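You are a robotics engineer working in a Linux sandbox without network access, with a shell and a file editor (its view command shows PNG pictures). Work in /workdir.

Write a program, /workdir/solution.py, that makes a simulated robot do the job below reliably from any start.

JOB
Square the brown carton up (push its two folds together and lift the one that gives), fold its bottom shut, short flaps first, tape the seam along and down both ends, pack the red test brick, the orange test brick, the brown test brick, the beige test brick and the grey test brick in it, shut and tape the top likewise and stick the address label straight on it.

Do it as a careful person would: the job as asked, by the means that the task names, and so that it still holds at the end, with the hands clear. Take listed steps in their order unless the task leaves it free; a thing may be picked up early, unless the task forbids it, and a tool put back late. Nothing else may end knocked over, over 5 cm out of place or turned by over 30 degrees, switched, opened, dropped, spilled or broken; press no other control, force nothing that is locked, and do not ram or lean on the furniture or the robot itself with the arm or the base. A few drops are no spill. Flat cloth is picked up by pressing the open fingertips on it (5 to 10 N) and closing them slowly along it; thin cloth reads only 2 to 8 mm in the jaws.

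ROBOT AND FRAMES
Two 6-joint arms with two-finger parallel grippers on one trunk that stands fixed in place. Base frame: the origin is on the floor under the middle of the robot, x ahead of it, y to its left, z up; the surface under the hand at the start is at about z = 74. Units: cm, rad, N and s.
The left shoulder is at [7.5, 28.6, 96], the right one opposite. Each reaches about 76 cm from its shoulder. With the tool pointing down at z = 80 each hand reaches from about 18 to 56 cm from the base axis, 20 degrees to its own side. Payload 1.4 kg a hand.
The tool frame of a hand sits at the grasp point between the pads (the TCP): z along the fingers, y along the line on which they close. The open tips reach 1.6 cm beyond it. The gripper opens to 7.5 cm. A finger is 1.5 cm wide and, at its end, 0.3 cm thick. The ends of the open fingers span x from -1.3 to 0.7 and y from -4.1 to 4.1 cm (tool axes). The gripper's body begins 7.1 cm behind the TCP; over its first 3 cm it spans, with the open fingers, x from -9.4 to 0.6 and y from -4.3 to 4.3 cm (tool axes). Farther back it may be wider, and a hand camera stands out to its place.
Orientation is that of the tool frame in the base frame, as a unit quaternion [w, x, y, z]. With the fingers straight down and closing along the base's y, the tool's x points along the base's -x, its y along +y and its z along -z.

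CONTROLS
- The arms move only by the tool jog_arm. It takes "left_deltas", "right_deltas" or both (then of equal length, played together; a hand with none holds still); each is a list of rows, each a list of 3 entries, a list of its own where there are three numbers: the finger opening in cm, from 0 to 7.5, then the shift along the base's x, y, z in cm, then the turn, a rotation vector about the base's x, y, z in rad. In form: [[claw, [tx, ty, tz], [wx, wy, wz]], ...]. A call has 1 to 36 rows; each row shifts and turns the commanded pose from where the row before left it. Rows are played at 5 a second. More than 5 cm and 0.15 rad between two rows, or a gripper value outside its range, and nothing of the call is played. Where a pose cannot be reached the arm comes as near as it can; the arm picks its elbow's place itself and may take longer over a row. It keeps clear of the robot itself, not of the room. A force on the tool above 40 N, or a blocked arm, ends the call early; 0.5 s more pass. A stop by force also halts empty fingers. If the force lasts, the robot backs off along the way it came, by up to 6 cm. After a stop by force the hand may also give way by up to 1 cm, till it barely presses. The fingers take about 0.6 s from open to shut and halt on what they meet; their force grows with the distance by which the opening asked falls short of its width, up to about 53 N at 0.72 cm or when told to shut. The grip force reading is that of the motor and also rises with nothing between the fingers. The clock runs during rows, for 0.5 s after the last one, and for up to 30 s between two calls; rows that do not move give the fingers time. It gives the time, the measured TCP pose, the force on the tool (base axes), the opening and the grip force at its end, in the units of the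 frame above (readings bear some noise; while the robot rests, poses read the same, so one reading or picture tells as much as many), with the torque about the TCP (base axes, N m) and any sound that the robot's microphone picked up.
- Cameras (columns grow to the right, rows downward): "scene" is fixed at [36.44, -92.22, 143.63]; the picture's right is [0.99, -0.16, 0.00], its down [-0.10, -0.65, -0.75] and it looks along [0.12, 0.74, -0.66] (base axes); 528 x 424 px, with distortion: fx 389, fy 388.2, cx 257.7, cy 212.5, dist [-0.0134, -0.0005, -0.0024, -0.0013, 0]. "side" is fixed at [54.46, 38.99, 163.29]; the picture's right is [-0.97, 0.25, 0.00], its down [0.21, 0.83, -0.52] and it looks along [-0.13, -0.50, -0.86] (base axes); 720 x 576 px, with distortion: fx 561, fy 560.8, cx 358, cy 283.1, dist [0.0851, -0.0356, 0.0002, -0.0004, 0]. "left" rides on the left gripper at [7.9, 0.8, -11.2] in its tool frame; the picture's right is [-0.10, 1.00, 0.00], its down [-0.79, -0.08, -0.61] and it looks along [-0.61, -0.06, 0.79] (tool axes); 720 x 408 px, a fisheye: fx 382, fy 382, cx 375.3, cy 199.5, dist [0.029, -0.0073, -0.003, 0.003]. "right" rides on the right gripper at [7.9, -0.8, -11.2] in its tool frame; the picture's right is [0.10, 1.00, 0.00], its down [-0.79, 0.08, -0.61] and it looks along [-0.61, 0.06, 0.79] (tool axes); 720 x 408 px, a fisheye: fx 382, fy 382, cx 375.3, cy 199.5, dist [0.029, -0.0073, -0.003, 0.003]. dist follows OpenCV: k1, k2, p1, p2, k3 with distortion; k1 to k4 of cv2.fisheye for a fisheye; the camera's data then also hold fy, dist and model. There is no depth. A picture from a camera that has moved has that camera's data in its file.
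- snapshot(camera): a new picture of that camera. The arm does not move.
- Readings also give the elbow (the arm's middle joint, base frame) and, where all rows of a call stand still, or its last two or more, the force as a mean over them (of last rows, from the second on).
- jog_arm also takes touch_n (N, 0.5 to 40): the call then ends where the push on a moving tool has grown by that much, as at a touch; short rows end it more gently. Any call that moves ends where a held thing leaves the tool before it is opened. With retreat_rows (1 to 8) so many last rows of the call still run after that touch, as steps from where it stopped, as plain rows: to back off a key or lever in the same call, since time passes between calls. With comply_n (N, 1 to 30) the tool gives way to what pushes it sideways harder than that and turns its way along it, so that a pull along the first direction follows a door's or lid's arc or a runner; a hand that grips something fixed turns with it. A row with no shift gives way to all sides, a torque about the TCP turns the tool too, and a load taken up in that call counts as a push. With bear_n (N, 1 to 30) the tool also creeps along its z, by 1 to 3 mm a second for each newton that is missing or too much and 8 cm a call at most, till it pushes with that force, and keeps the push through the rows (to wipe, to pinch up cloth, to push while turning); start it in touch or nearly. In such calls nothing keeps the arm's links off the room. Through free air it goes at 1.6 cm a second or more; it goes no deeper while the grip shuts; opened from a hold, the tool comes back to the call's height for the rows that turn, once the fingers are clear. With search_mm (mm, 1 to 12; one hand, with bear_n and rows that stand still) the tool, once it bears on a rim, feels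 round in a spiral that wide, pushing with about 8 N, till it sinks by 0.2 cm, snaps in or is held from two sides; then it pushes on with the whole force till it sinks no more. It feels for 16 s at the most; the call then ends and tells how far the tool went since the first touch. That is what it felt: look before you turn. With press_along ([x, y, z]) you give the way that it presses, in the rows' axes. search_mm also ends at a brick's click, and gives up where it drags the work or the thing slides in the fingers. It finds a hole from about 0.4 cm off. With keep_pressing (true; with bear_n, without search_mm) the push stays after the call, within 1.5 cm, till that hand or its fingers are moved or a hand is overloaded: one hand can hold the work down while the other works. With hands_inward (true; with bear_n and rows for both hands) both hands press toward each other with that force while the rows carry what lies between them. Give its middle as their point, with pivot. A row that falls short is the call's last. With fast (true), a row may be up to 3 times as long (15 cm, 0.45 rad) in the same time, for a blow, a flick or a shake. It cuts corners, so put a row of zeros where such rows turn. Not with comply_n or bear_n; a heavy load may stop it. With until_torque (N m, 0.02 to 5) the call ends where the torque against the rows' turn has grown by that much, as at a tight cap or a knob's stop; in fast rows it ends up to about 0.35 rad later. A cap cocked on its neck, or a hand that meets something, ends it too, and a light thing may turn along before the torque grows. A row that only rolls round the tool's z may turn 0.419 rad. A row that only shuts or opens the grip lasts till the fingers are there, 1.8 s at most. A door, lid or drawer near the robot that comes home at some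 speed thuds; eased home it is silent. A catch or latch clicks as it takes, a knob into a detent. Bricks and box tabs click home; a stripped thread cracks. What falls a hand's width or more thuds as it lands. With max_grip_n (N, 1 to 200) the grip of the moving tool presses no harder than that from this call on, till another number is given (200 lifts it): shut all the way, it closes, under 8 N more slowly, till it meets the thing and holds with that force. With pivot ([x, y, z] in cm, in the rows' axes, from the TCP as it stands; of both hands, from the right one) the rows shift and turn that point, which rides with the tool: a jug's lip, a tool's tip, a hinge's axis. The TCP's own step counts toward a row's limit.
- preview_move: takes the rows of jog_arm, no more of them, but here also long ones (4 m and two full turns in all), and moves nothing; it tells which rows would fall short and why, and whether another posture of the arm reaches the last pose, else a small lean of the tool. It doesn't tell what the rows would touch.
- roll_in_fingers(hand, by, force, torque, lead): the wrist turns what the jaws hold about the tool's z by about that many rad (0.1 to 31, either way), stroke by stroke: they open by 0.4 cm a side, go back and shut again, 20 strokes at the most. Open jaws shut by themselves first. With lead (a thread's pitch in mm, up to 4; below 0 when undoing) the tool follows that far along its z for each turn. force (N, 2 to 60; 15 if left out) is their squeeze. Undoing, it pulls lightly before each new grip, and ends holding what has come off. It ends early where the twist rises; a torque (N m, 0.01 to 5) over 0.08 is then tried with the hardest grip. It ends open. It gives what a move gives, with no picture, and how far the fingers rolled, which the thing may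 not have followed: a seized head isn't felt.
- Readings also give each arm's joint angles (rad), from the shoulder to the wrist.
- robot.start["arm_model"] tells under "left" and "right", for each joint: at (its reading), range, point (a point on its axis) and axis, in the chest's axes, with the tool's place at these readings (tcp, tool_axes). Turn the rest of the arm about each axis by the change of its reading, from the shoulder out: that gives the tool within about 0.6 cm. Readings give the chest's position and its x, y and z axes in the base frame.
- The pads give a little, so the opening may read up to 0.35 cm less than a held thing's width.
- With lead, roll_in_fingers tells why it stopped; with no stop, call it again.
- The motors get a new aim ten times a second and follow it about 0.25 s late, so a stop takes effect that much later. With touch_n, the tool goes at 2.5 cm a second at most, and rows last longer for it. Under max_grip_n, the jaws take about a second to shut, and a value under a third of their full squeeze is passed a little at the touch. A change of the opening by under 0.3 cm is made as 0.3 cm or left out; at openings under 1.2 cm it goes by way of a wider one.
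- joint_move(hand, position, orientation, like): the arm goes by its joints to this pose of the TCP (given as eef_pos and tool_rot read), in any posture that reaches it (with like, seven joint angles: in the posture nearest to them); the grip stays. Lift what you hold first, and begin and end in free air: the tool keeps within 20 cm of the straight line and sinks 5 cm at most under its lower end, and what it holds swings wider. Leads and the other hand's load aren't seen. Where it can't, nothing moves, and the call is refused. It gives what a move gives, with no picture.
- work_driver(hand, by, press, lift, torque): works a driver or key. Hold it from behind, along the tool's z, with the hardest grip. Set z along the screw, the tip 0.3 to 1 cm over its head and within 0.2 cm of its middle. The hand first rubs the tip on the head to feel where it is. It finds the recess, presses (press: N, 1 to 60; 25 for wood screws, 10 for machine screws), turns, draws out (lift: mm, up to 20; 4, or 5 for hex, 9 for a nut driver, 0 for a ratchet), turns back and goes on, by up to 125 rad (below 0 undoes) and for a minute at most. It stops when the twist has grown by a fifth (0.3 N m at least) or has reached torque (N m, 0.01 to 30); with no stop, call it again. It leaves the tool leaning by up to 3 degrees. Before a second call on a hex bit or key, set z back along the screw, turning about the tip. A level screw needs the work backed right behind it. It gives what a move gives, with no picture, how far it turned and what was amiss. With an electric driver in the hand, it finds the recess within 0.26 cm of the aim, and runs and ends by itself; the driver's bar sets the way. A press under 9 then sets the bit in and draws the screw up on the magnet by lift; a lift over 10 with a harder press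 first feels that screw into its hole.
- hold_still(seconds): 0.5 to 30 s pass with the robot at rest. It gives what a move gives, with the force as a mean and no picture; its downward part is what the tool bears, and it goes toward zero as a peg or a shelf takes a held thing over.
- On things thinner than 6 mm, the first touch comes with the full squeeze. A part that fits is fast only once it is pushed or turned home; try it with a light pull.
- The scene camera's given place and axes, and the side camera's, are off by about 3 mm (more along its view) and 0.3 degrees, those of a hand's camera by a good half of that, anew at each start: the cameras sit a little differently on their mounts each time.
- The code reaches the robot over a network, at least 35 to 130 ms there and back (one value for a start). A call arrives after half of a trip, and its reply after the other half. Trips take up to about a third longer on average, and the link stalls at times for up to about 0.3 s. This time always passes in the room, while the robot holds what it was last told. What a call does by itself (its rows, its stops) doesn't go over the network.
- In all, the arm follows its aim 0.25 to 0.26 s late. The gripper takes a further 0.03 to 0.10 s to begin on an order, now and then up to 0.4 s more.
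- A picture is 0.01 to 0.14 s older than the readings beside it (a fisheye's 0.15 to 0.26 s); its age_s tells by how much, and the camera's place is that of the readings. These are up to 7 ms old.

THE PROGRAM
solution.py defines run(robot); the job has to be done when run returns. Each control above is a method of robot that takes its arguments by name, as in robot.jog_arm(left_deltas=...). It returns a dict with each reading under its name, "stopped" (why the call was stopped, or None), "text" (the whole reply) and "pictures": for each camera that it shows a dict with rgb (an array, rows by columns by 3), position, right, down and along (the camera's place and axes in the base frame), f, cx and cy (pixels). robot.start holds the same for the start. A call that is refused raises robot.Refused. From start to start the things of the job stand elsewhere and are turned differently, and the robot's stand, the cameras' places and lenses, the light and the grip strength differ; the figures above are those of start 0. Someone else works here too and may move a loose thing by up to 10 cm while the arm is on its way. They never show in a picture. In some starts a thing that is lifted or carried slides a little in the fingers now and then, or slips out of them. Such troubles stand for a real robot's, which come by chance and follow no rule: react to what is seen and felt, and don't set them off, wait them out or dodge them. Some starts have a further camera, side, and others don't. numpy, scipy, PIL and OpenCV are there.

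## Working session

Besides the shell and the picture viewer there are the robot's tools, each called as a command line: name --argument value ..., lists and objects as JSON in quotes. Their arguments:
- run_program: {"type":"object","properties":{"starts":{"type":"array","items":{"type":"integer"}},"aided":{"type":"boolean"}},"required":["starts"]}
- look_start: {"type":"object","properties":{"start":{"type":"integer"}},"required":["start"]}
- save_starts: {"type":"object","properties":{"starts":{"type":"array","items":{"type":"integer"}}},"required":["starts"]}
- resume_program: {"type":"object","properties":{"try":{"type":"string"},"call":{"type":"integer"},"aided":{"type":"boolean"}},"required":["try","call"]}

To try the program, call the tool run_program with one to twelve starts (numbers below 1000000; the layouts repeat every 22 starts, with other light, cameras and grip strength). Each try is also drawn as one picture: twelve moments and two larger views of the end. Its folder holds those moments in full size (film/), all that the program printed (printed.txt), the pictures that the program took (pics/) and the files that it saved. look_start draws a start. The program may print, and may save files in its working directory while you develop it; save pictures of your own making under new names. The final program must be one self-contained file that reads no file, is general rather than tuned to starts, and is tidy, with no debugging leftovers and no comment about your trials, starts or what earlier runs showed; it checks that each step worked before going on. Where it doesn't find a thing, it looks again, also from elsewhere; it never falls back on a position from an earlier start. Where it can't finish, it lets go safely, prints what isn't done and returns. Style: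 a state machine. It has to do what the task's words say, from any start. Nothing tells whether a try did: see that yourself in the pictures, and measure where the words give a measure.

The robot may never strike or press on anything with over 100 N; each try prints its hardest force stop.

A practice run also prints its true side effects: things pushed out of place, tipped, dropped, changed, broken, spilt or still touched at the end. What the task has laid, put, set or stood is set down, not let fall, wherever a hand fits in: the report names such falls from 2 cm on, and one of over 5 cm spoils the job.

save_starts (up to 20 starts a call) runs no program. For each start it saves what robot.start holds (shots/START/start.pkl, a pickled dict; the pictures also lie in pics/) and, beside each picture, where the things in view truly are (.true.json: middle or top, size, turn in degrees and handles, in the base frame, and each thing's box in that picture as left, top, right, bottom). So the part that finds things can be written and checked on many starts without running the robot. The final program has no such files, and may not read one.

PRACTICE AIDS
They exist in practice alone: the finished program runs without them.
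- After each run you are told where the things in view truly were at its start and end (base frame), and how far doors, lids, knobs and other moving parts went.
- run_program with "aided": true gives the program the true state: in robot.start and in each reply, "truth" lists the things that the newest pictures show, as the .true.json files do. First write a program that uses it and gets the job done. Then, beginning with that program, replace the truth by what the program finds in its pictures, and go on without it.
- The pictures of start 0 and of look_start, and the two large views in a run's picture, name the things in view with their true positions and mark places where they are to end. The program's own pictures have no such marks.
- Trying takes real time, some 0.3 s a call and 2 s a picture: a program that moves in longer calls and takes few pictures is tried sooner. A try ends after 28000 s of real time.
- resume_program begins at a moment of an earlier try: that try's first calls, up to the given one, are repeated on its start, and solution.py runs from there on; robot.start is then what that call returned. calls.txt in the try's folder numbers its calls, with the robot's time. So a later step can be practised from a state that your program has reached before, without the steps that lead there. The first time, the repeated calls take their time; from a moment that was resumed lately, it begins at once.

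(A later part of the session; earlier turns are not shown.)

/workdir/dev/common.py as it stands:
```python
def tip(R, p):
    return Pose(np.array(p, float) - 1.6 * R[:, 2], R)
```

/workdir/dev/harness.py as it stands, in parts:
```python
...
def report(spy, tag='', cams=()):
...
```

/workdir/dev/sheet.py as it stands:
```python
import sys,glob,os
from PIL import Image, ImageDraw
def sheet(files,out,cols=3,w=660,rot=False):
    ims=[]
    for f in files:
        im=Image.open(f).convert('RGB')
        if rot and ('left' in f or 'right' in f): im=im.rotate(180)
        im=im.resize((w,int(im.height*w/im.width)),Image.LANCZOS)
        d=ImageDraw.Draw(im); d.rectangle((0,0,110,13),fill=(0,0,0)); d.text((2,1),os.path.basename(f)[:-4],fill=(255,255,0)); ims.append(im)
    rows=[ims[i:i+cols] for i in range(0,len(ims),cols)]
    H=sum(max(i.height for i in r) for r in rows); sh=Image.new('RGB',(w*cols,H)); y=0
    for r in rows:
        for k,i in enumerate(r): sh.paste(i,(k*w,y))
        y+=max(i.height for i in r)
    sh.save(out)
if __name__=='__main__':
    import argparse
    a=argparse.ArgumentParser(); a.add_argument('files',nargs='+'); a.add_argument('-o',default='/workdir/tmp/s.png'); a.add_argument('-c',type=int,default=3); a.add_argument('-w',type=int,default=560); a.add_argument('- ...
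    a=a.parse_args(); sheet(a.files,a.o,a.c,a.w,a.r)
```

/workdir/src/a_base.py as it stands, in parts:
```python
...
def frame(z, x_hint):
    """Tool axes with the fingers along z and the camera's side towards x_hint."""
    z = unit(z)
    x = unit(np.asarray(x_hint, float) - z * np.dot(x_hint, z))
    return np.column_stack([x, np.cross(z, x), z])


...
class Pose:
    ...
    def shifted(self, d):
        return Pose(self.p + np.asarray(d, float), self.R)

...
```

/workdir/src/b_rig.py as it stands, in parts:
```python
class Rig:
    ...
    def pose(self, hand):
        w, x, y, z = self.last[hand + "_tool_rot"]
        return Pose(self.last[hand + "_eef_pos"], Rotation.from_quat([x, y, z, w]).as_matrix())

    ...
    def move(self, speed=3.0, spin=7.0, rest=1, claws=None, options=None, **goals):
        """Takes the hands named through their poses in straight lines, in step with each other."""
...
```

View /workdir/tmp/s.png

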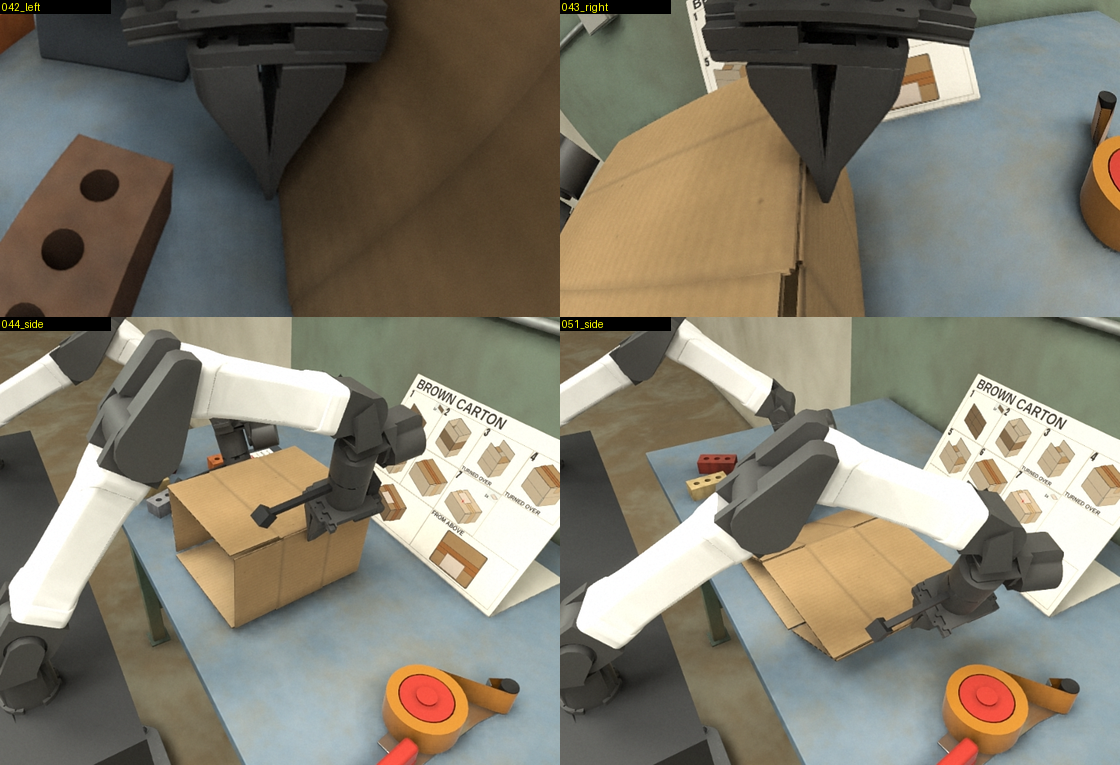

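```bash
cd /workdir; dev/x 11 30 <<'E'

def experiment(spy, rig):
    RR=rig.aim['right'].R; RL=rig.aim['left'].R
    A=rig.pose('left').p+RL[:,2]*1.6
    rig.move(left=tip(RL,A+[0,-1,0.0]),speed=1)
    rig.move(left=tip(RL,A+[0,-13,0]),right=rig.aim['right'].shifted([0,-12,0]),speed=1)
    report(spy,'shifted',['side'])
    RL=frame([0.2,-1.5,-1],[-1,0,0])
    A=rig.pose('left').p+rig.pose('left').R[:,2]*1.6
    rig.move(left=tip(RL,A+[0,-1,-.7]),speed=1,spin=4)
    report(spy,'tilted',['side'])
    C=A+[0.5,-24.3,0]; C[2]=74.3; u=Y
    def B(th,off,r=16):
        t=math.radians(th); p=C+r*(-math.cos(t)*u+math.sin(t)*Z)+0.6*(-math.sin(t)*u-math.cos(t)*Z)
        return tip(RR,p+off*u)
    for th,off in ((90,2),(105,2),(120,2),(130,2)):
        rig.move(right=B(th,off),speed=1,rest=2)
        report(spy,'arc %d'%th)
    report(spy,'end',['side'])
    for th in (115,100,85,70,55):
        rig.move(right=B(th,0),speed=1,rest=4)
        report(spy,'back %d'%th)
    report(spy,'end',['side'])
E
```

```text
built e8
```

resume_program --try "011_start4" --call 30 --aided true

```text
start 4: the program ran to its end; ended at 73 s after 16 calls; force stops 0; side effects: carton is still touched; carton left is still touched; picture: runs/012_start4/film.png
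truly, at the start (base frame, cm): brown carton middle [47.0, -11.5, 74.2], turned -90.0 degrees; test brick middle [41.1, 32.6, 75.6], turned -29.0 degrees; brown carton inside top [42.5, -11.5, 82.8], turned -90.0 degrees; test brick middle [56.7, 25.4, 75.6], turned 179.0 degrees; test brick middle [41.7, 8.1, 75.6], turned 173.0 degrees; test brick middle [36.0, 24.0, 75.6], turned 2.0 degrees; test brick middle [38.1, 16.0, 75.6], turned 20.0 degrees; address label middle [58.5, 13.0, 81.5], turned -90.0 degrees; brown carton left bottom flap middle [38.0, -8.0, 74.9], turned to 0.0 degrees (shut 90.0, open 0.0); brown carton front bottom flap middle [37.6, -11.5, 74.2], turned to 0.0 degrees (shut 90.0, open 0.0); brown carton left wall middle [47.0, -8.0, 74.9], turned to 2.0 degrees (shut 90.0, open 0.0); brown carton back bottom flap middle [37.6, -28.5, 75.2], turned to 0.0 degrees (shut 90.0, open 0.0); brown carton right bottom flap middle [38.0, -32.0, 74.5], turned to -0.0 degrees (shut 90.0, open 0.0); brown carton left top flap middle [56.0, -8.0, 74.9], turned to 0.0 degrees (shut 90.0, open 0.0); brown carton back wall middle [47.0, -28.5, 75.2], turned to 178.0 degrees (shut 90.0, open 0.0); label feeder middle [61.1, 13.0, 77.7], turned -90.0 degrees
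truly, at the end (base frame, cm): brown carton middle [48.6, -22.5, 74.2], turned -90.0 degrees; test brick middle [41.1, 32.6, 75.6], turned -29.0 degrees; test brick middle [56.7, 25.4, 75.6], turned 179.0 degrees; test brick middle [41.7, 8.1, 75.6], turned 173.0 degrees; test brick middle [36.0, 24.0, 75.6], turned 2.0 degrees; test brick middle [38.1, 16.0, 75.6], turned 20.0 degrees; address label middle [58.5, 13.0, 81.5], turned -90.0 degrees; brown carton left wall middle [48.5, -14.2, 82.1], turned to 63.3 degrees (shut 90.0, open 0.0); brown carton right wall middle [48.7, -38.5, 81.9], turned to 63.3 degrees (shut 90.0, open 0.0); brown carton left top flap middle [57.5, -14.1, 82.1], turned to 0.0 degrees (shut 90.0, open 0.0); brown carton right top flap middle [57.7, -38.4, 81.9], turned to -0.0 degrees (shut 90.0, open 0.0); brown carton left bottom flap middle [39.5, -14.3, 82.1], turned to 0.0 degrees (shut 90.0, open 0.0); brown carton right bottom flap middle [39.7, -38.6, 81.9], turned to -0.0 degrees (shut 90.0, open 0.0); red tape gun middle [48.4, -53.6, 76.9], turned 10.0 degrees; brown carton back wall middle [48.6, -30.2, 89.7], turned to 116.7 degrees (shut 90.0, open 0.0); brown carton front top flap middle [57.9, -22.5, 74.2], turned to 0.1 degrees (shut 90.0, open 0.0)
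truly, parts that move: brown carton left bottom flap turns from 90 (shut) to 0 (open) degrees: 0 at the start, 0 to 0 on the way, 0 at the end; brown carton front bottom flap turns from 90 (shut) to 0 (open) degrees: 0 at the start, 0 to 0 on the way, 0 at the end; brown carton left wall turns from 90 (shut) to 0 (open) degrees: 2 at the start, 2 to 129.1 on the way, 63.3 at the end; brown carton back bottom flap turns from 90 (shut) to 0 (open) degrees: 0 at the start, 0 to 0 on the way, 0 at the end; brown carton right bottom flap turns from 90 (shut) to 0 (open) degrees: -0 at the start, -0 to -0 on the way, -0 at the end; brown carton left top flap turns from 90 (shut) to 0 (open) degrees: 0 at the start, 0 to 0 on the way, 0 at the end; brown carton back wall turns from 90 (shut) to 0 (open) degrees: 178 at the start, 50.9 to 178 on the way, 116.7 at the end; brown carton right wall turns from 90 (shut) to 0 (open) degrees: 21.9 at the start, 21.9 to 129.1 on the way, 63.3 at the end
```

```bash
cd /workdir; D=$(dev/l); cut -c1-130 $D/log.txt; python3 dev/sheet.py -r -c 4 -w 400 $(ls $D/pics/*.png | tail -4)
```

```text
#31 t47 jog l p[47.8  0.8 75.8] F[ 4. -0.  3.] w0.00 
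#32 t50 jog l p[ 49.1 -10.2  76.1] F[-8. 10.  2.] w0.00 | r p[ 48.7 -38.4  91.6] F[-1. -0. -1.] w0.00 
   TRUE shifted kw 107; ftf 0; lbf 0; ltf 0; lw 73; rbf -0; rtf -0; rw 73; carton [48.5, -22.3, 75.4] yaw -90.0 tilt 6
#34 t53 jog l p[ 49.4 -10.   75.3] F[2. 1. 1.] w0.00 
   TRUE tilted ktf 0; kw 108; lbf 0; ltf 0; lw 72; rbf -0; rtf -0; rw 72; carton [48.6, -22.6, 75.6] yaw -90.0 tilt 7
#36 t55 jog r p[ 49.4 -35.3  91.8] F[-1. -2. -0.] w0.00 
   TRUE arc 90 kw 97; ftf 0; lbf 0; ltf 0; lw 83; rbf -0; rtf -0; rw 83; carton [48.8, -22.6, 76.0] yaw -89.0 tilt 8
#37 t57 jog r p[ 49.7 -31.   90.8] F[ 9. -4.  2.] w0.00 
   TRUE arc 105 kw 77; ftf 0; lbf 0; ltf 0; lw 103; rbf -0; rtf -0; rw 103; carton [48.8, -22.6, 76.3] yaw -89.0 tilt 9
#38 t59 jog r p[ 50.  -28.8  89.2] F[ 9. -7.  1.] w0.00 
   TRUE arc 120 kw 65; ftf 0; lbf 0; ltf 0; lw 115; rbf -0; rtf -0; rw 115; carton [49.1, -22.4, 75.8] yaw -89.0 tilt 7
#39 t61 jog r p[ 50.  -26.5  87.6] F[ 8. -6.  1.] w0.00 
   TRUE arc 130 kw 51; ftf 0; lbf 0; ltf 0; lw 129; rbf -0; rtf -0; rw 129; carton [49.2, -22.6, 74.7] yaw -90.0 tilt 2
   TRUE end ktf 0; kw 51; ftf 0; lbf 0; ltf 0; lw 129; rbf -0; rtf -0; rw 129; carton [49.2, -22.6, 74.7] yaw -90.0 tilt 2
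#41 t64 jog r p[ 49.6 -29.7  90.6] F[-8.  2. -2.] w0.00 
   TRUE back 115 ktf 0; kw 69; ftf 0; lbf 0; ltf 0; lw 111; rbf -0; rtf -0; rw 111; carton [48.8, -22.0, 74.3] yaw -90.0 tilt 0
#42 t66 jog r p[ 49.7 -33.7  91.9] F[-8.  3. -2.] w0.00 
   TRUE back 100 ktf 0; kw 83; ftf 0; lbf 0; ltf 0; lw 97; rbf -0; rtf -0; rw 97; carton [48.7, -22.2, 74.2] yaw -90.0 tilt 0
#43 t68 jog r p[ 49.6 -37.8  91.9] F[-6.  3. -2.] w0.00 
   TRUE back 85 ktf 0; kw 96; ftf 0; lbf 0; ltf 0; lw 84; rbf -0; rtf -0; rw 84; carton [48.6, -22.4, 74.2] yaw -90.0 tilt 0
#44 t71 jog r p[ 49.7 -41.8  91. ] F[-8.  4. -2.] w0.00 
   TRUE back 70 ktf 0; kw 110; ftf 0; lbf 0; ltf 0; lw 70; rbf -0; rtf -0; rw 70; carton [48.6, -22.5, 74.2] yaw -90.0 tilt 0
#45 t73 jog r p[ 50.1 -45.7  88.8] F[-8.  5. -2.] w0.00 
   TRUE back 55 kw 117; ftf 0; lbf 0; ltf 0; lw 63; rbf -0; rtf -0; rw 63; carton [48.6, -22.5, 74.2] yaw -90.0 tilt 0; pe gun [48
   TRUE end kw 117; lbf 0; ltf 0; lw 63; rbf -0; rtf -0; rw 63; carton [48.6, -22.5, 74.2] yaw -90.0 tilt 0; pe gun [48.4, -53.6, 
```

View /workdir/tmp/s.png

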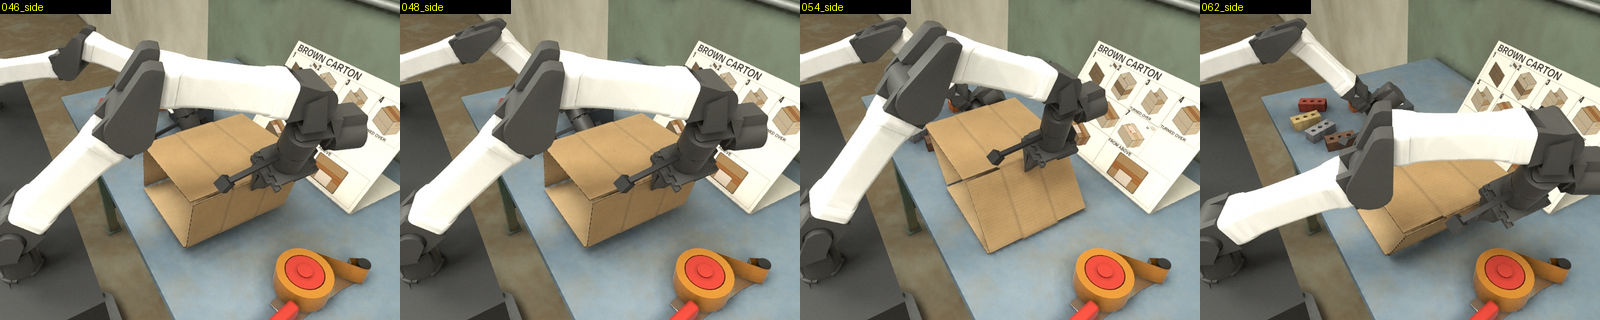

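```bash
cd /workdir && ls && cat src/a_base.py src/b_rig.py
```

```text
__pycache__
dev
exps
pics
runs
shots
solution.py
src
start0
tmp
import math

import cv2
import numpy as np
from scipy.optimize import least_squares
from scipy.spatial.transform import Rotation

X, Y, Z = np.eye(3)
HANDS = ("left", "right")
OPEN = 7.5


def vec(*v):
    return np.array(v, float)


def unit(v):
    v = np.asarray(v, float)
    return v / np.linalg.norm(v)


def turn(axis, degrees):
    """Rotation matrix about an axis."""
    return Rotation.from_rotvec(unit(axis) * math.radians(degrees)).as_matrix()


def from_rotvec(v):
    return Rotation.from_rotvec(v).as_matrix()


def rotvec(R):
    return Rotation.from_matrix(R).as_rotvec()


def frame(z, x_hint):
    """Tool axes with the fingers along z and the camera's side towards x_hint."""
    z = unit(z)
    x = unit(np.asarray(x_hint, float) - z * np.dot(x_hint, z))
    return np.column_stack([x, np.cross(z, x), z])


def wrap(degrees, period=360.0):
    return (degrees + period / 2) % period - period / 2


class Pose:
    """A place and axes; a * b chains two poses, a(points) maps points."""

    def __init__(self, p=(0, 0, 0), R=None):
        self.p = np.array(p, float)
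        self.R = np.eye(3) if R is None else np.array(R, float)

    def __mul__(self, other):
        return Pose(self.p + self.R @ other.p, self.R @ other.R)

    def __call__(self, points):
        return np.asarray(points, float) @ self.R.T + self.p

    def inv(self):
        return Pose(-self.R.T @ self.p, self.R.T)

    def shifted(self, d):
        return Pose(self.p + np.asarray(d, float), self.R)

    def turned(self, R, about=None):
        about = self.p if about is None else np.asarray(about, float)
        return Pose(about + R @ (self.p - about), R @ self.R)

    def towards(self, other, t):
        return Pose(self.p + t * (other.p - self.p), from_rotvec(t * rotvec(other.R @ self.R.T)) @ self.R)

    def gap(self, other):
        """Distance in cm and angle in degrees to another pose."""
        return np.linalg.norm(other.p - self.p), math.degrees(np.linalg.norm(rotvec(other.R @ self.R.T)))


class Kinematics:
    """The six joints of one arm, from the arm model that the robot hands out."""

    JOINTS = [0, 1, 3, 4, 5, 6]

    def __init__(self, model, chest):
        self.at = np.array(model["at"])[self.JOINTS]
        self.axes = np.array([unit(model["axis"][j]) for j in self.JOINTS])
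        self.points = np.array(model["point"])[self.JOINTS] + chest
        self.limits = np.array(model["range"])[self.JOINTS]
        u, _, vt = np.linalg.svd(np.array(model["tool_axes"]).T)
        self.tool = Pose(np.array(model["tcp"]) + chest, u @ vt)
        self.cross = np.array([[[0, -a[2], a[1]], [a[2], 0, -a[0]], [-a[1], a[0], 0]] for a in self.axes])
        self.cross2 = self.cross @ self.cross

    def forward(self, q):
        """The tool's pose, and each joint's axis and a point on it."""
        R, t = np.eye(3), np.zeros(3)
        axes, points = np.empty((6, 3)), np.empty((6, 3))
        for i, d in enumerate(q - self.at):
            axes[i], points[i] = R @ self.axes[i], R @ self.points[i] + t
            R = R @ (np.eye(3) + math.sin(d) * self.cross[i] + (1 - math.cos(d)) * self.cross2[i])
            t = points[i] - R @ self.points[i]
        return Pose(t, R) * self.tool, axes, points

    def inverse(self, pose, q, steps=40):
        """Joint angles near q for a pose, and by how much they miss it."""
        q = np.array(q, float)
        for _ in range(steps):
            now, axes, points = self.forward(q)
            miss = np.r_[pose.p - now.p, 20 * rotvec(pose.R @ now.R.T)]
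            if miss @ miss < 1e-4:
                break
            J = np.r_[np.cross(axes, now.p - points).T, 20 * axes.T]
            dq = np.linalg.solve(J.T @ J + 0.5 * np.eye(6), J.T @ miss)
            q = np.clip(q + dq * min(1.0, 0.35 / np.abs(dq).max()), *self.limits.T)
        return q, float(np.linalg.norm(miss))

    def margin(self, q):
        """Degrees to the nearest joint limit."""
        return math.degrees(min((q - self.limits[:, 0]).min(), (self.limits[:, 1] - q).min()))


class Rig:
    """Both arms: keeps track of the commanded poses and plays paths as rows."""

    def __init__(self, robot, model):
        self.robot = robot
        chest = np.array(model["chest position"])
        self.kin = {h: Kinematics(model["arm_model"][h], chest) for h in HANDS}
        self.last = robot.start
        self.aim = {h: self.pose(h) for h in HANDS}
        self.claw = {h: OPEN for h in HANDS}

    def pose(self, hand):
        w, x, y, z = self.last[hand + "_tool_rot"]
        return Pose(self.last[hand + "_eef_pos"], Rotation.from_quat([x, y, z, w]).as_matrix())

    def joints(self, hand):
        return np.array(self.last[hand + "_joint angles"])[Kinematics.JOINTS]

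    def force(self, hand):
        return np.array(self.last.get(hand + "_mean force", self.last[hand + "_wrist_force"]))

    def width(self, hand):
        return self.last[hand + "_grip_width"]

    def play(self, paths, **options):
        """Plays, for each hand named, a list of (pose, opening), one a row. Tells whether all rows ran."""
        count = max(len(path) for path in paths.values())
        paths = {h: list(path) + [path[-1]] * (count - len(path)) for h, path in paths.items()}
        calls = -(-count // 36)
        size = -(-count // calls)
        for first in range(0, count, size):
            parts = {h: path[first:first + size] for h, path in paths.items()}
            rows = {h + "_deltas": [[float(claw), (b.p - a.p).tolist(), rotvec(b.R @ a.R.T).tolist()]
                                    for a, (b, claw) in zip([self.aim[h]] + [p for p, _ in part], part)]
                    for h, part in parts.items()}
            self.last = self.robot.jog_arm(**rows, **options)
            for hand, part in parts.items():
                self.aim[hand], self.claw[hand] = part[-1]
            cut_short = self.last["stopped"] or "short" in self.last["text"]
            if cut_short or "bear_n" in options or "comply_n" in options:
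                for hand in paths:
                    self.aim[hand] = self.pose(hand)
            if cut_short:
                return False
        return True

    def move(self, speed=3.0, spin=7.0, rest=1, claws=None, options=None, **goals):
        """Takes the hands named through their poses in straight lines, in step with each other."""
        goals = {h: [g] if isinstance(g, Pose) else list(g) for h, g in goals.items()}
        claws = {**self.claw, **(claws or {})}
        paths = {h: [] for h in goals}
        here = dict(self.aim)
        for k in range(max(len(g) for g in goals.values())):
            there = {h: g[min(k, len(g) - 1)] for h, g in goals.items()}
            gaps = [here[h].gap(there[h]) for h in goals]
            n = max(1, *(math.ceil(max(d / speed, a / spin) - 1e-6) for d, a in gaps))
            for h in goals:
                paths[h] += [(here[h].towards(there[h], (i + 1) / n), claws[h]) for i in range(n)]
            here = there
        return self.play({h: path + [path[-1]] * rest for h, path in paths.items()}, **(options or {}))

    def grip(self, hand, claw, rows=3, **options):
        return self.play({hand: [(self.aim[hand], claw)] * rows}, **options)

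    def settle(self, tries=2, within=0.2, **goals):
        """Corrects the command till the tools are read at their goals."""
        for _ in range(tries):
            gaps = {h: self.pose(h).gap(g) for h, g in goals.items()}
            fixes = {h: Pose(self.aim[h].p + g.p - self.pose(h).p, g.R @ self.pose(h).R.T @ self.aim[h].R)
                     for h, g in goals.items() if gaps[h][0] > within or gaps[h][1] > 1.5}
            if not fixes:
                break
            self.move(**fixes)

    def swing(self, hand, pose, like=None):
        """Goes to a pose by the joints."""
        x, y, z, w = Rotation.from_matrix(pose.R).as_quat()
        extra = {} if like is None else {"like": np.insert(like, 2, 0.0).tolist()}
        self.last = self.robot.joint_move(hand=hand, position=pose.p.tolist(), orientation=[w, x, y, z], **extra)
        self.aim[hand] = pose
```

```bash
cd /workdir && cat dev/x dev/harness.py dev/common.py dev/cam.py && ls runs exps && cat exps/$(ls -t exps | head -1)
```

```text
#!/bin/bash
# usage: dev/x [try call] < experiment source
cd /workdir; mkdir -p exps; n=$(ls exps | wc -l); cat > exps/e$n.py
if [ -n "$1" ]; then R="($((10#$1)), $2)"; else R=None; fi
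(cat src/a_base.py src/b_rig.py $(ls src/c_*.py 2>/dev/null) dev/harness.py $(ls dev/common.py 2>/dev/null) exps/e$n.py; echo; echo "RESUME = $R") > solution.py; python3 -m py_compile solution.py && echo built e$n


# ---------------------------------------------------------------- dev harness
import pickle as _pk, os as _os, glob as _glob, time as _time, sys as _sys
np.set_printoptions(precision=2, suppress=True, linewidth=200)
_LOG = open('log.txt', 'w', buffering=1)
_print = print
def print(*a, **k): _print(*a, **k, file=_LOG)
_STD = ('time:', 'left_', 'right_', 'chest ', 'right joints', 'left joints', 'taken')


class Spy:
    def __init__(self, robot):
        self._r = robot; self.start = robot.start; self.Refused = robot.Refused; self.n = 0; self.truth = robot.start.get('truth'); self.verbose = True; self.hist = []; self.rig = None; self.extra = {}

    def __getattr__(self, name):
        f = getattr(self._r, name)

        def call(**kw):
            self.flush()
            r = f(**kw)
            self.n += 1
            if r.get('truth') is not None: self.truth = r['truth']
            self.pending = self.n
            if name not in ('snapshot', 'preview_move'):
                notes = [l for l in r['text'].split('\n') if l.strip() and not l.startswith(_STD)]
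                if self.verbose or notes or r['stopped']:
                    hs = [h for h in HANDS if h + '_deltas' in kw or kw.get('hand') == h] or HANDS
                    print('#%d t%.0f %s' % (self.n, r['time'], name[:3]), ' | '.join('%s p%s F%s w%.2f' % (h[0], np.round(r[h + '_eef_pos'], 1), np.round(r.get(h + '_mean force', r[h + '_wrist_force']), 0), r[h + '_grip_width']) for h in hs), ' // '.join(notes).replace('the force on the tool changed by as much as was asked','TOUCH').replace("; the commanded pose now lies on the row's line, as far along as the tool got",' (aim on line)')[:400])
            elif name == 'preview_move':
                print('#%d preview' % self.n, r['text'][:500])
            return r
        return call

    pending = None

    def flush(self):
        if self.pending and self.rig is not None:
            n = self.pending; self.pending = None
            self.saved[n] = _pk.dumps(dict(aim={h: (self.rig.aim[h].p, self.rig.aim[h].R) for h in HANDS}, claw=self.rig.claw, extra=self.extra, last={k: v for k, v in self.rig.last.items() if k not in ('pictures', 'truth', 'arm_model')}))

    def dump(self):
        self.flush()
        _pk.dump((self.model, self.saved), open('ckpt.pkl', 'wb'))


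def boot(robot):
    spy = Spy(robot); spy.saved = {}
    if RESUME:
        spy.model, saved = _pk.load(open(_glob.glob('/workdir/runs/%03d_*/ckpt.pkl' % RESUME[0])[0], 'rb'))
        spy.n = RESUME[1]; spy.saved = {k: v for k, v in saved.items() if k <= spy.n}
        st = _pk.loads(saved[spy.n]); spy.extra = st['extra']
        rig = Rig(spy, spy.model); rig.aim = {h: Pose(*st['aim'][h]) for h in HANDS}; rig.claw = st['claw']
        if 'left_eef_pos' not in rig.last: rig.last = st['last']
    else:
        spy.model = {k: robot.start[k] for k in ('arm_model', 'chest position')}
        rig = Rig(spy, spy.model)
    spy.rig = rig
    return spy, rig


def T(spy, name):
    th = spy.truth['things'] if isinstance(spy.truth, dict) else spy.truth
    return [t for t in th if t['name'] == name]


def report(spy, tag='', cams=()):
    seen = {}
    for c in cams:
        spy.snapshot(camera=c)
        for t in (spy.truth['things'] if isinstance(spy.truth, dict) else spy.truth or []): seen[t['name']] = t
    if not cams:
        for t in (spy.truth['things'] if isinstance(spy.truth, dict) else spy.truth or []): seen[t['name']] = t
    out = []
    for n, t in sorted(seen.items()):
        if 'now' in t: out.append('%s %.0f' % (''.join(w[0] if w != 'back' else 'k' for w in n.split()[2:]), t['now']))
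    for n in ('brown carton', 'red tape gun'):
        if n in seen: t = seen[n]; out.append('%s %s yaw %s tilt %s' % (n[-6:], t['centre'], t.get('yaw'), t.get('tilt')))
    print('   TRUE', tag, '; '.join(out))
    return seen


def run(robot):
    spy, rig = boot(robot)
    try:
        experiment(spy, rig)
    finally:
        spy.dump()


def tip(R, p):
    return Pose(np.array(p, float) - 1.6 * R[:, 2], R)
import numpy as np, cv2, json, pickle
class Cam:
    def __init__(s,d):
        s.p=np.array(d['position'],float); s.R=np.array([d['right'],d['down'],d['along']],float)
        s.K=np.array([[d['f'],0,d['cx']],[0,d.get('fy',d['f']),d['cy']],[0,0,1.]]); s.D=np.array(d.get('dist',[0,0,0,0,0]),float)
        s.fish=d.get('model')=='fisheye'; s.rgb=d.get('rgb')
    def proj(s,P):
        P=np.asarray(P,float); sh=P.shape[:-1]; c=(P.reshape(-1,3)-s.p)@s.R.T
        if s.fish:
            r=np.hypot(c[:,0],c[:,1])+1e-12; t=np.arctan2(r,c[:,2]); k=s.D
            td=t*(1+k[0]*t**2+k[1]*t**4+k[2]*t**6+k[3]*t**8); x=c[:,0]/r*td; y=c[:,1]/r*td
        else:
            z=np.maximum(c[:,2],1e-3); a=c[:,0]/z; b=c[:,1]/z; r2=a*a+b*b; k=s.D
            g=1+k[0]*r2+k[1]*r2**2+k[4]*r2**3
            x=a*g+2*k[2]*a*b+k[3]*(r2+2*a*a); y=b*g+k[2]*(r2+2*b*b)+2*k[3]*a*b
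        return np.stack([s.K[0,0]*x+s.K[0,2],s.K[1,1]*y+s.K[1,2]],-1).reshape(*sh,2)
    def ray(s,uv):
        uv=np.asarray(uv,float); sh=uv.shape[:-1]; u=uv.reshape(-1,1,2)
        if s.fish:
            x=(u[:,0,0]-s.K[0,2])/s.K[0,0]; y=(u[:,0,1]-s.K[1,2])/s.K[1,1]; td=np.hypot(x,y)+1e-12; t=td.copy(); k=s.D
            for _ in range(8): t=td/(1+k[0]*t**2+k[1]*t**4+k[2]*t**6+k[3]*t**8)
            d=np.stack([x/td*np.sin(t),y/td*np.sin(t),np.cos(t)],-1)
        else:
            n=cv2.undistortPoints(u,s.K,s.D).reshape(-1,2); d=np.c_[n,np.ones(len(n))]; d/=np.linalg.norm(d,axis=1)[:,None]
        return (d@s.R).reshape(*sh,3)
    def onz(s,uv,z):
        d=s.ray(uv); return s.p+d*((z-s.p[2])/d[...,2])[...,None]
    def ortho(s,z,x0,x1,y0,y1,res=0.1,img=None):
        # rows: x descending ; cols: y descending  (view from above, robot at the bottom)
        xs=np.arange(x1,x0,-res); ys=np.arange(y1,y0,-res)
        X,Y=np.meshgrid(xs,ys,indexing='ij'); uv=s.proj(np.stack([X,Y,np.full_like(X,z)],-1)).astype(np.float32)
        return cv2.remap(s.rgb if img is None else img,uv[...,0],uv[...,1],cv2.INTER_LINEAR)
def load(path):
    d=json.load(open(path[:-4]+'.json')); d['rgb']=cv2.imread(path)[...,::-1].copy(); return Cam(d)
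def tri(cams,uvs):
    A=np.zeros((3,3)); b=np.zeros(3)
    for c,u in zip(cams,uvs):
        d=c.ray(np.array(u,float)); M=np.eye(3)-np.outer(d,d); A+=M; b+=M@c.p
    return np.linalg.solve(A,b)
exps:
e0.py
e1.py
e2.py
e3.py
e4.py
e5.py
e6.py
e7.py
e8.py

runs:
003_start4
004_start4
005_start4
006_start4
007_start4
008_start4
009_start4
010_start4
011_start4
012_start4

def experiment(spy, rig):
    RR=rig.aim['right'].R; RL=rig.aim['left'].R
    A=rig.pose('left').p+RL[:,2]*1.6
    rig.move(left=tip(RL,A+[0,-1,0.0]),speed=1)
    rig.move(left=tip(RL,A+[0,-13,0]),right=rig.aim['right'].shifted([0,-12,0]),speed=1)
    report(spy,'shifted',['side'])
    RL=frame([0.2,-1.5,-1],[-1,0,0])
    A=rig.pose('left').p+rig.pose('left').R[:,2]*1.6
    rig.move(left=tip(RL,A+[0,-1,-.7]),speed=1,spin=4)
    report(spy,'tilted',['side'])
    C=A+[0.5,-24.3,0]; C[2]=74.3; u=Y
    def B(th,off,r=16):
        t=math.radians(th); p=C+r*(-math.cos(t)*u+math.sin(t)*Z)+0.6*(-math.sin(t)*u-math.cos(t)*Z)
        return tip(RR,p+off*u)
    for th,off in ((90,2),(105,2),(120,2),(130,2)):
        rig.move(right=B(th,off),speed=1,rest=2)
        report(spy,'arc %d'%th)
    report(spy,'end',['side'])
    for th in (115,100,85,70,55):
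        rig.move(right=B(th,0),speed=1,rest=4)
        report(spy,'back %d'%th)
    report(spy,'end',['side'])
```

View /workdir/start0/pics/000_scene.png

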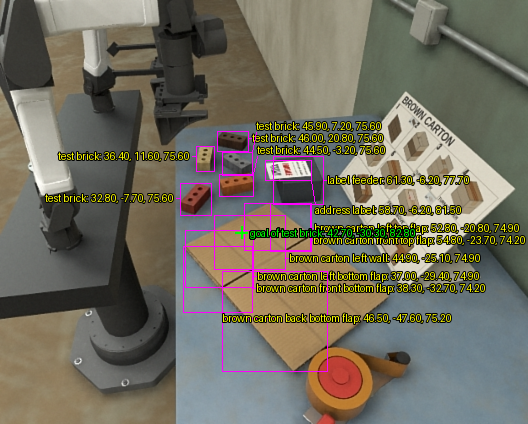

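View /workdir/start0/pics/000_side.png

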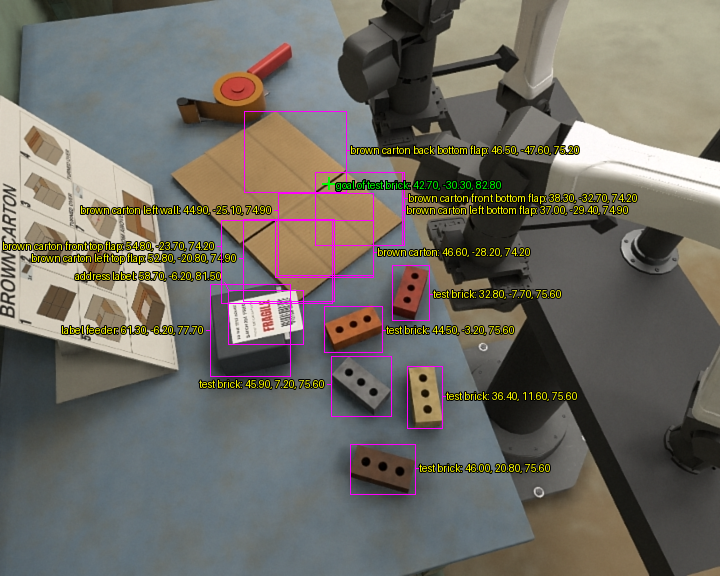

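```bash
cd /workdir && cat runs/012_start4/log.txt && ls runs/012_start4 runs/012_start4/pics && cat shots/4/pics/000_side.true.json | head -150
```

```text
#31 t47 jog l p[47.8  0.8 75.8] F[ 4. -0.  3.] w0.00 
#32 t50 jog l p[ 49.1 -10.2  76.1] F[-8. 10.  2.] w0.00 | r p[ 48.7 -38.4  91.6] F[-1. -0. -1.] w0.00 
   TRUE shifted kw 107; ftf 0; lbf 0; ltf 0; lw 73; rbf -0; rtf -0; rw 73; carton [48.5, -22.3, 75.4] yaw -90.0 tilt 6
#34 t53 jog l p[ 49.4 -10.   75.3] F[2. 1. 1.] w0.00 
   TRUE tilted ktf 0; kw 108; lbf 0; ltf 0; lw 72; rbf -0; rtf -0; rw 72; carton [48.6, -22.6, 75.6] yaw -90.0 tilt 7
#36 t55 jog r p[ 49.4 -35.3  91.8] F[-1. -2. -0.] w0.00 
   TRUE arc 90 kw 97; ftf 0; lbf 0; ltf 0; lw 83; rbf -0; rtf -0; rw 83; carton [48.8, -22.6, 76.0] yaw -89.0 tilt 8
#37 t57 jog r p[ 49.7 -31.   90.8] F[ 9. -4.  2.] w0.00 
   TRUE arc 105 kw 77; ftf 0; lbf 0; ltf 0; lw 103; rbf -0; rtf -0; rw 103; carton [48.8, -22.6, 76.3] yaw -89.0 tilt 9
#38 t59 jog r p[ 50.  -28.8  89.2] F[ 9. -7.  1.] w0.00 
   TRUE arc 120 kw 65; ftf 0; lbf 0; ltf 0; lw 115; rbf -0; rtf -0; rw 115; carton [49.1, -22.4, 75.8] yaw -89.0 tilt 7
#39 t61 jog r p[ 50.  -26.5  87.6] F[ 8. -6.  1.] w0.00 
   TRUE arc 130 kw 51; ftf 0; lbf 0; ltf 0; lw 129; rbf -0; rtf -0; rw 129; carton [49.2, -22.6, 74.7] yaw -90.0 tilt 2
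   TRUE end ktf 0; kw 51; ftf 0; lbf 0; ltf 0; lw 129; rbf -0; rtf -0; rw 129; carton [49.2, -22.6, 74.7] yaw -90.0 tilt 2
#41 t64 jog r p[ 49.6 -29.7  90.6] F[-8.  2. -2.] w0.00 
   TRUE back 115 ktf 0; kw 69; ftf 0; lbf 0; ltf 0; lw 111; rbf -0; rtf -0; rw 111; carton [48.8, -22.0, 74.3] yaw -90.0 tilt 0
#42 t66 jog r p[ 49.7 -33.7  91.9] F[-8.  3. -2.] w0.00 
   TRUE back 100 ktf 0; kw 83; ftf 0; lbf 0; ltf 0; lw 97; rbf -0; rtf -0; rw 97; carton [48.7, -22.2, 74.2] yaw -90.0 tilt 0
#43 t68 jog r p[ 49.6 -37.8  91.9] F[-6.  3. -2.] w0.00 
   TRUE back 85 ktf 0; kw 96; ftf 0; lbf 0; ltf 0; lw 84; rbf -0; rtf -0; rw 84; carton [48.6, -22.4, 74.2] yaw -90.0 tilt 0
#44 t71 jog r p[ 49.7 -41.8  91. ] F[-8.  4. -2.] w0.00 
   TRUE back 70 ktf 0; kw 110; ftf 0; lbf 0; ltf 0; lw 70; rbf -0; rtf -0; rw 70; carton [48.6, -22.5, 74.2] yaw -90.0 tilt 0
#45 t73 jog r p[ 50.1 -45.7  88.8] F[-8.  5. -2.] w0.00 
   TRUE back 55 kw 117; ftf 0; lbf 0; ltf 0; lw 63; rbf -0; rtf -0; rw 63; carton [48.6, -22.5, 74.2] yaw -90.0 tilt 0; pe gun [48.4, -53.6, 76.9] yaw 10.0 tilt 0
   TRUE end kw 117; lbf 0; ltf 0; lw 63; rbf -0; rtf -0; rw 63; carton [48.6, -22.5, 74.2] yaw -90.0 tilt 0; pe gun [48.4, -53.6, 76.9] yaw 10.0 tilt 0
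runs/012_start4:
calls.txt
ckpt.pkl
film
film.png
log.txt
pics
printed.txt
solution.py

runs/012_start4/pics:
046_side.json
046_side.png
048_side.json
048_side.png
054_side.json
054_side.png
062_side.json
062_side.png
{"time_s": 0.0, "things": [{"name": "brown carton", "centre": [47.0, -11.5, 74.2], "size": [24.0, 10.1, 0.4], "yaw": -90.0, "tilt": 0, "foot_top_z": [74.0, 74.3]}, {"name": "test brick", "centre": [41.1, 32.6, 75.6], "size": [9.0, 4.2, 3.2], "yaw": -29.0, "tilt": 0, "foot_top_z": [74.0, 77.2], "box": [210, 184, 229, 202]}, {"name": "brown carton inside", "top": [42.5, -11.5, 82.8], "size": [22.8, 15.8], "yaw": -90.0}, {"name": "test brick", "centre": [56.7, 25.4, 75.6], "size": [9.0, 4.2, 3.2], "yaw": 179.0, "tilt": 0, "foot_top_z": [74.0, 77.2], "box": [266, 169, 311, 204]}, {"name": "test brick", "centre": [41.7, 8.1, 75.6], "size": [9.0, 4.2, 3.2], "yaw": 173.0, "tilt": 0, "foot_top_z": [74.0, 77.2], "box": [223, 234, 283, 274]}, {"name": "test brick", "centre": [36.0, 24.0, 75.6], "size": [9.0, 4.2, 3.2], "yaw": 2.0, "tilt": 0, "foot_top_z": [74.0, 77.2], "box": [161, 198, 220, 237]}, {"name": "test brick", "centre": [38.1, 16.0, 75.6], "size": [9.0, 4.2, 3.2], "yaw": 20.0, "tilt": 0, "foot_top_z": [74.0, 77.2], "box": [188, 213, 246, 260]}, {"name": "address label", "centre": [58.5, 13.0, 81.5], "size": [7.6, 11.4, 0.0], "yaw": -90.0, "tilt": 0, "foot_top_z": [81.4, 81.6], "box": [290, 169, 366, 204]}, {"name": "brown carton left bottom flap", "centre": [38.0, -8.0, 74.9], "handles": [[34.5, -10.7, 75.0]], "moves": "turns", "axis": [0.0, -1.0, 0.03], "pivot": [42.3, -8.0, 74.9], "now": 0.0, "shut_open": [90.0, 0.0], "box": [225, 282, 320, 364]}, {"name": "brown carton front bottom flap", "centre": [37.6, -11.5, 74.2], "handles": [[34.1, -7.6, 74.2]], "moves":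 "turns", "axis": [0.0, 1.0, 0.0], "pivot": [41.9, -11.5, 74.2], "now": 0.0, "shut_open": [90.0, 0.0], "box": [223, 301, 318, 404]}, {"name": "brown carton left wall", "centre": [47.0, -8.0, 74.9], "moves": "turns", "axis": [-1.0, 0.0, 0.0], "pivot": [47.0, -16.5, 75.0], "now": 2.0, "shut_open": [90.0, 0.0], "box": [275, 265, 377, 343]}, {"name": "brown carton back bottom flap", "centre": [37.6, -28.5, 75.2], "handles": [[34.1, -32.4, 75.2]], "moves": "turns", "axis": [0.0, -1.0, 0.0], "pivot": [41.9, -28.5, 75.2], "now": 0.0, "shut_open": [90.0, 0.0], "box": [264, 344, 408, 500]}, {"name": "brown carton right bottom flap", "centre": [38.0, -32.0, 74.5], "handles": [[34.5, -29.3, 74.4]], "moves": "turns", "axis": [0.0, 1.0, -0.03], "pivot": [42.3, -32.0, 74.5], "now": -0.0, "shut_open": [90.0, 0.0], "box": [346, 469, 408, 501]}, {"name": "brown carton left top flap", "centre": [56.0, -8.0, 74.9], "handles": [[59.5, -8.0, 74.9]], "moves": "turns", "axis": [0.0, 1.0, -0.03], "pivot": [51.7, -8.0, 74.9], "now": 0.0, "shut_open": [90.0, 0.0], "box": [328, 251, 424, 321]}, {"name": "brown carton back wall", "centre": [47.0, -28.5, 75.2], "moves": "turns", "axis": [-1.0, 0.0, 0.0], "pivot": [47.0, -40.5, 75.0], "now": 178.0, "shut_open": [90.0, 0.0], "box": [318, 320, 480, 471]}, {"name": "label feeder", "centre": [61.1, 13.0, 77.7], "size": [12.0, 11.8, 7.5], "yaw": -90.0, "tilt": 0, "foot_top_z": [74.0, 81.5], "box": [299, 162, 385, 240]}]}
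```

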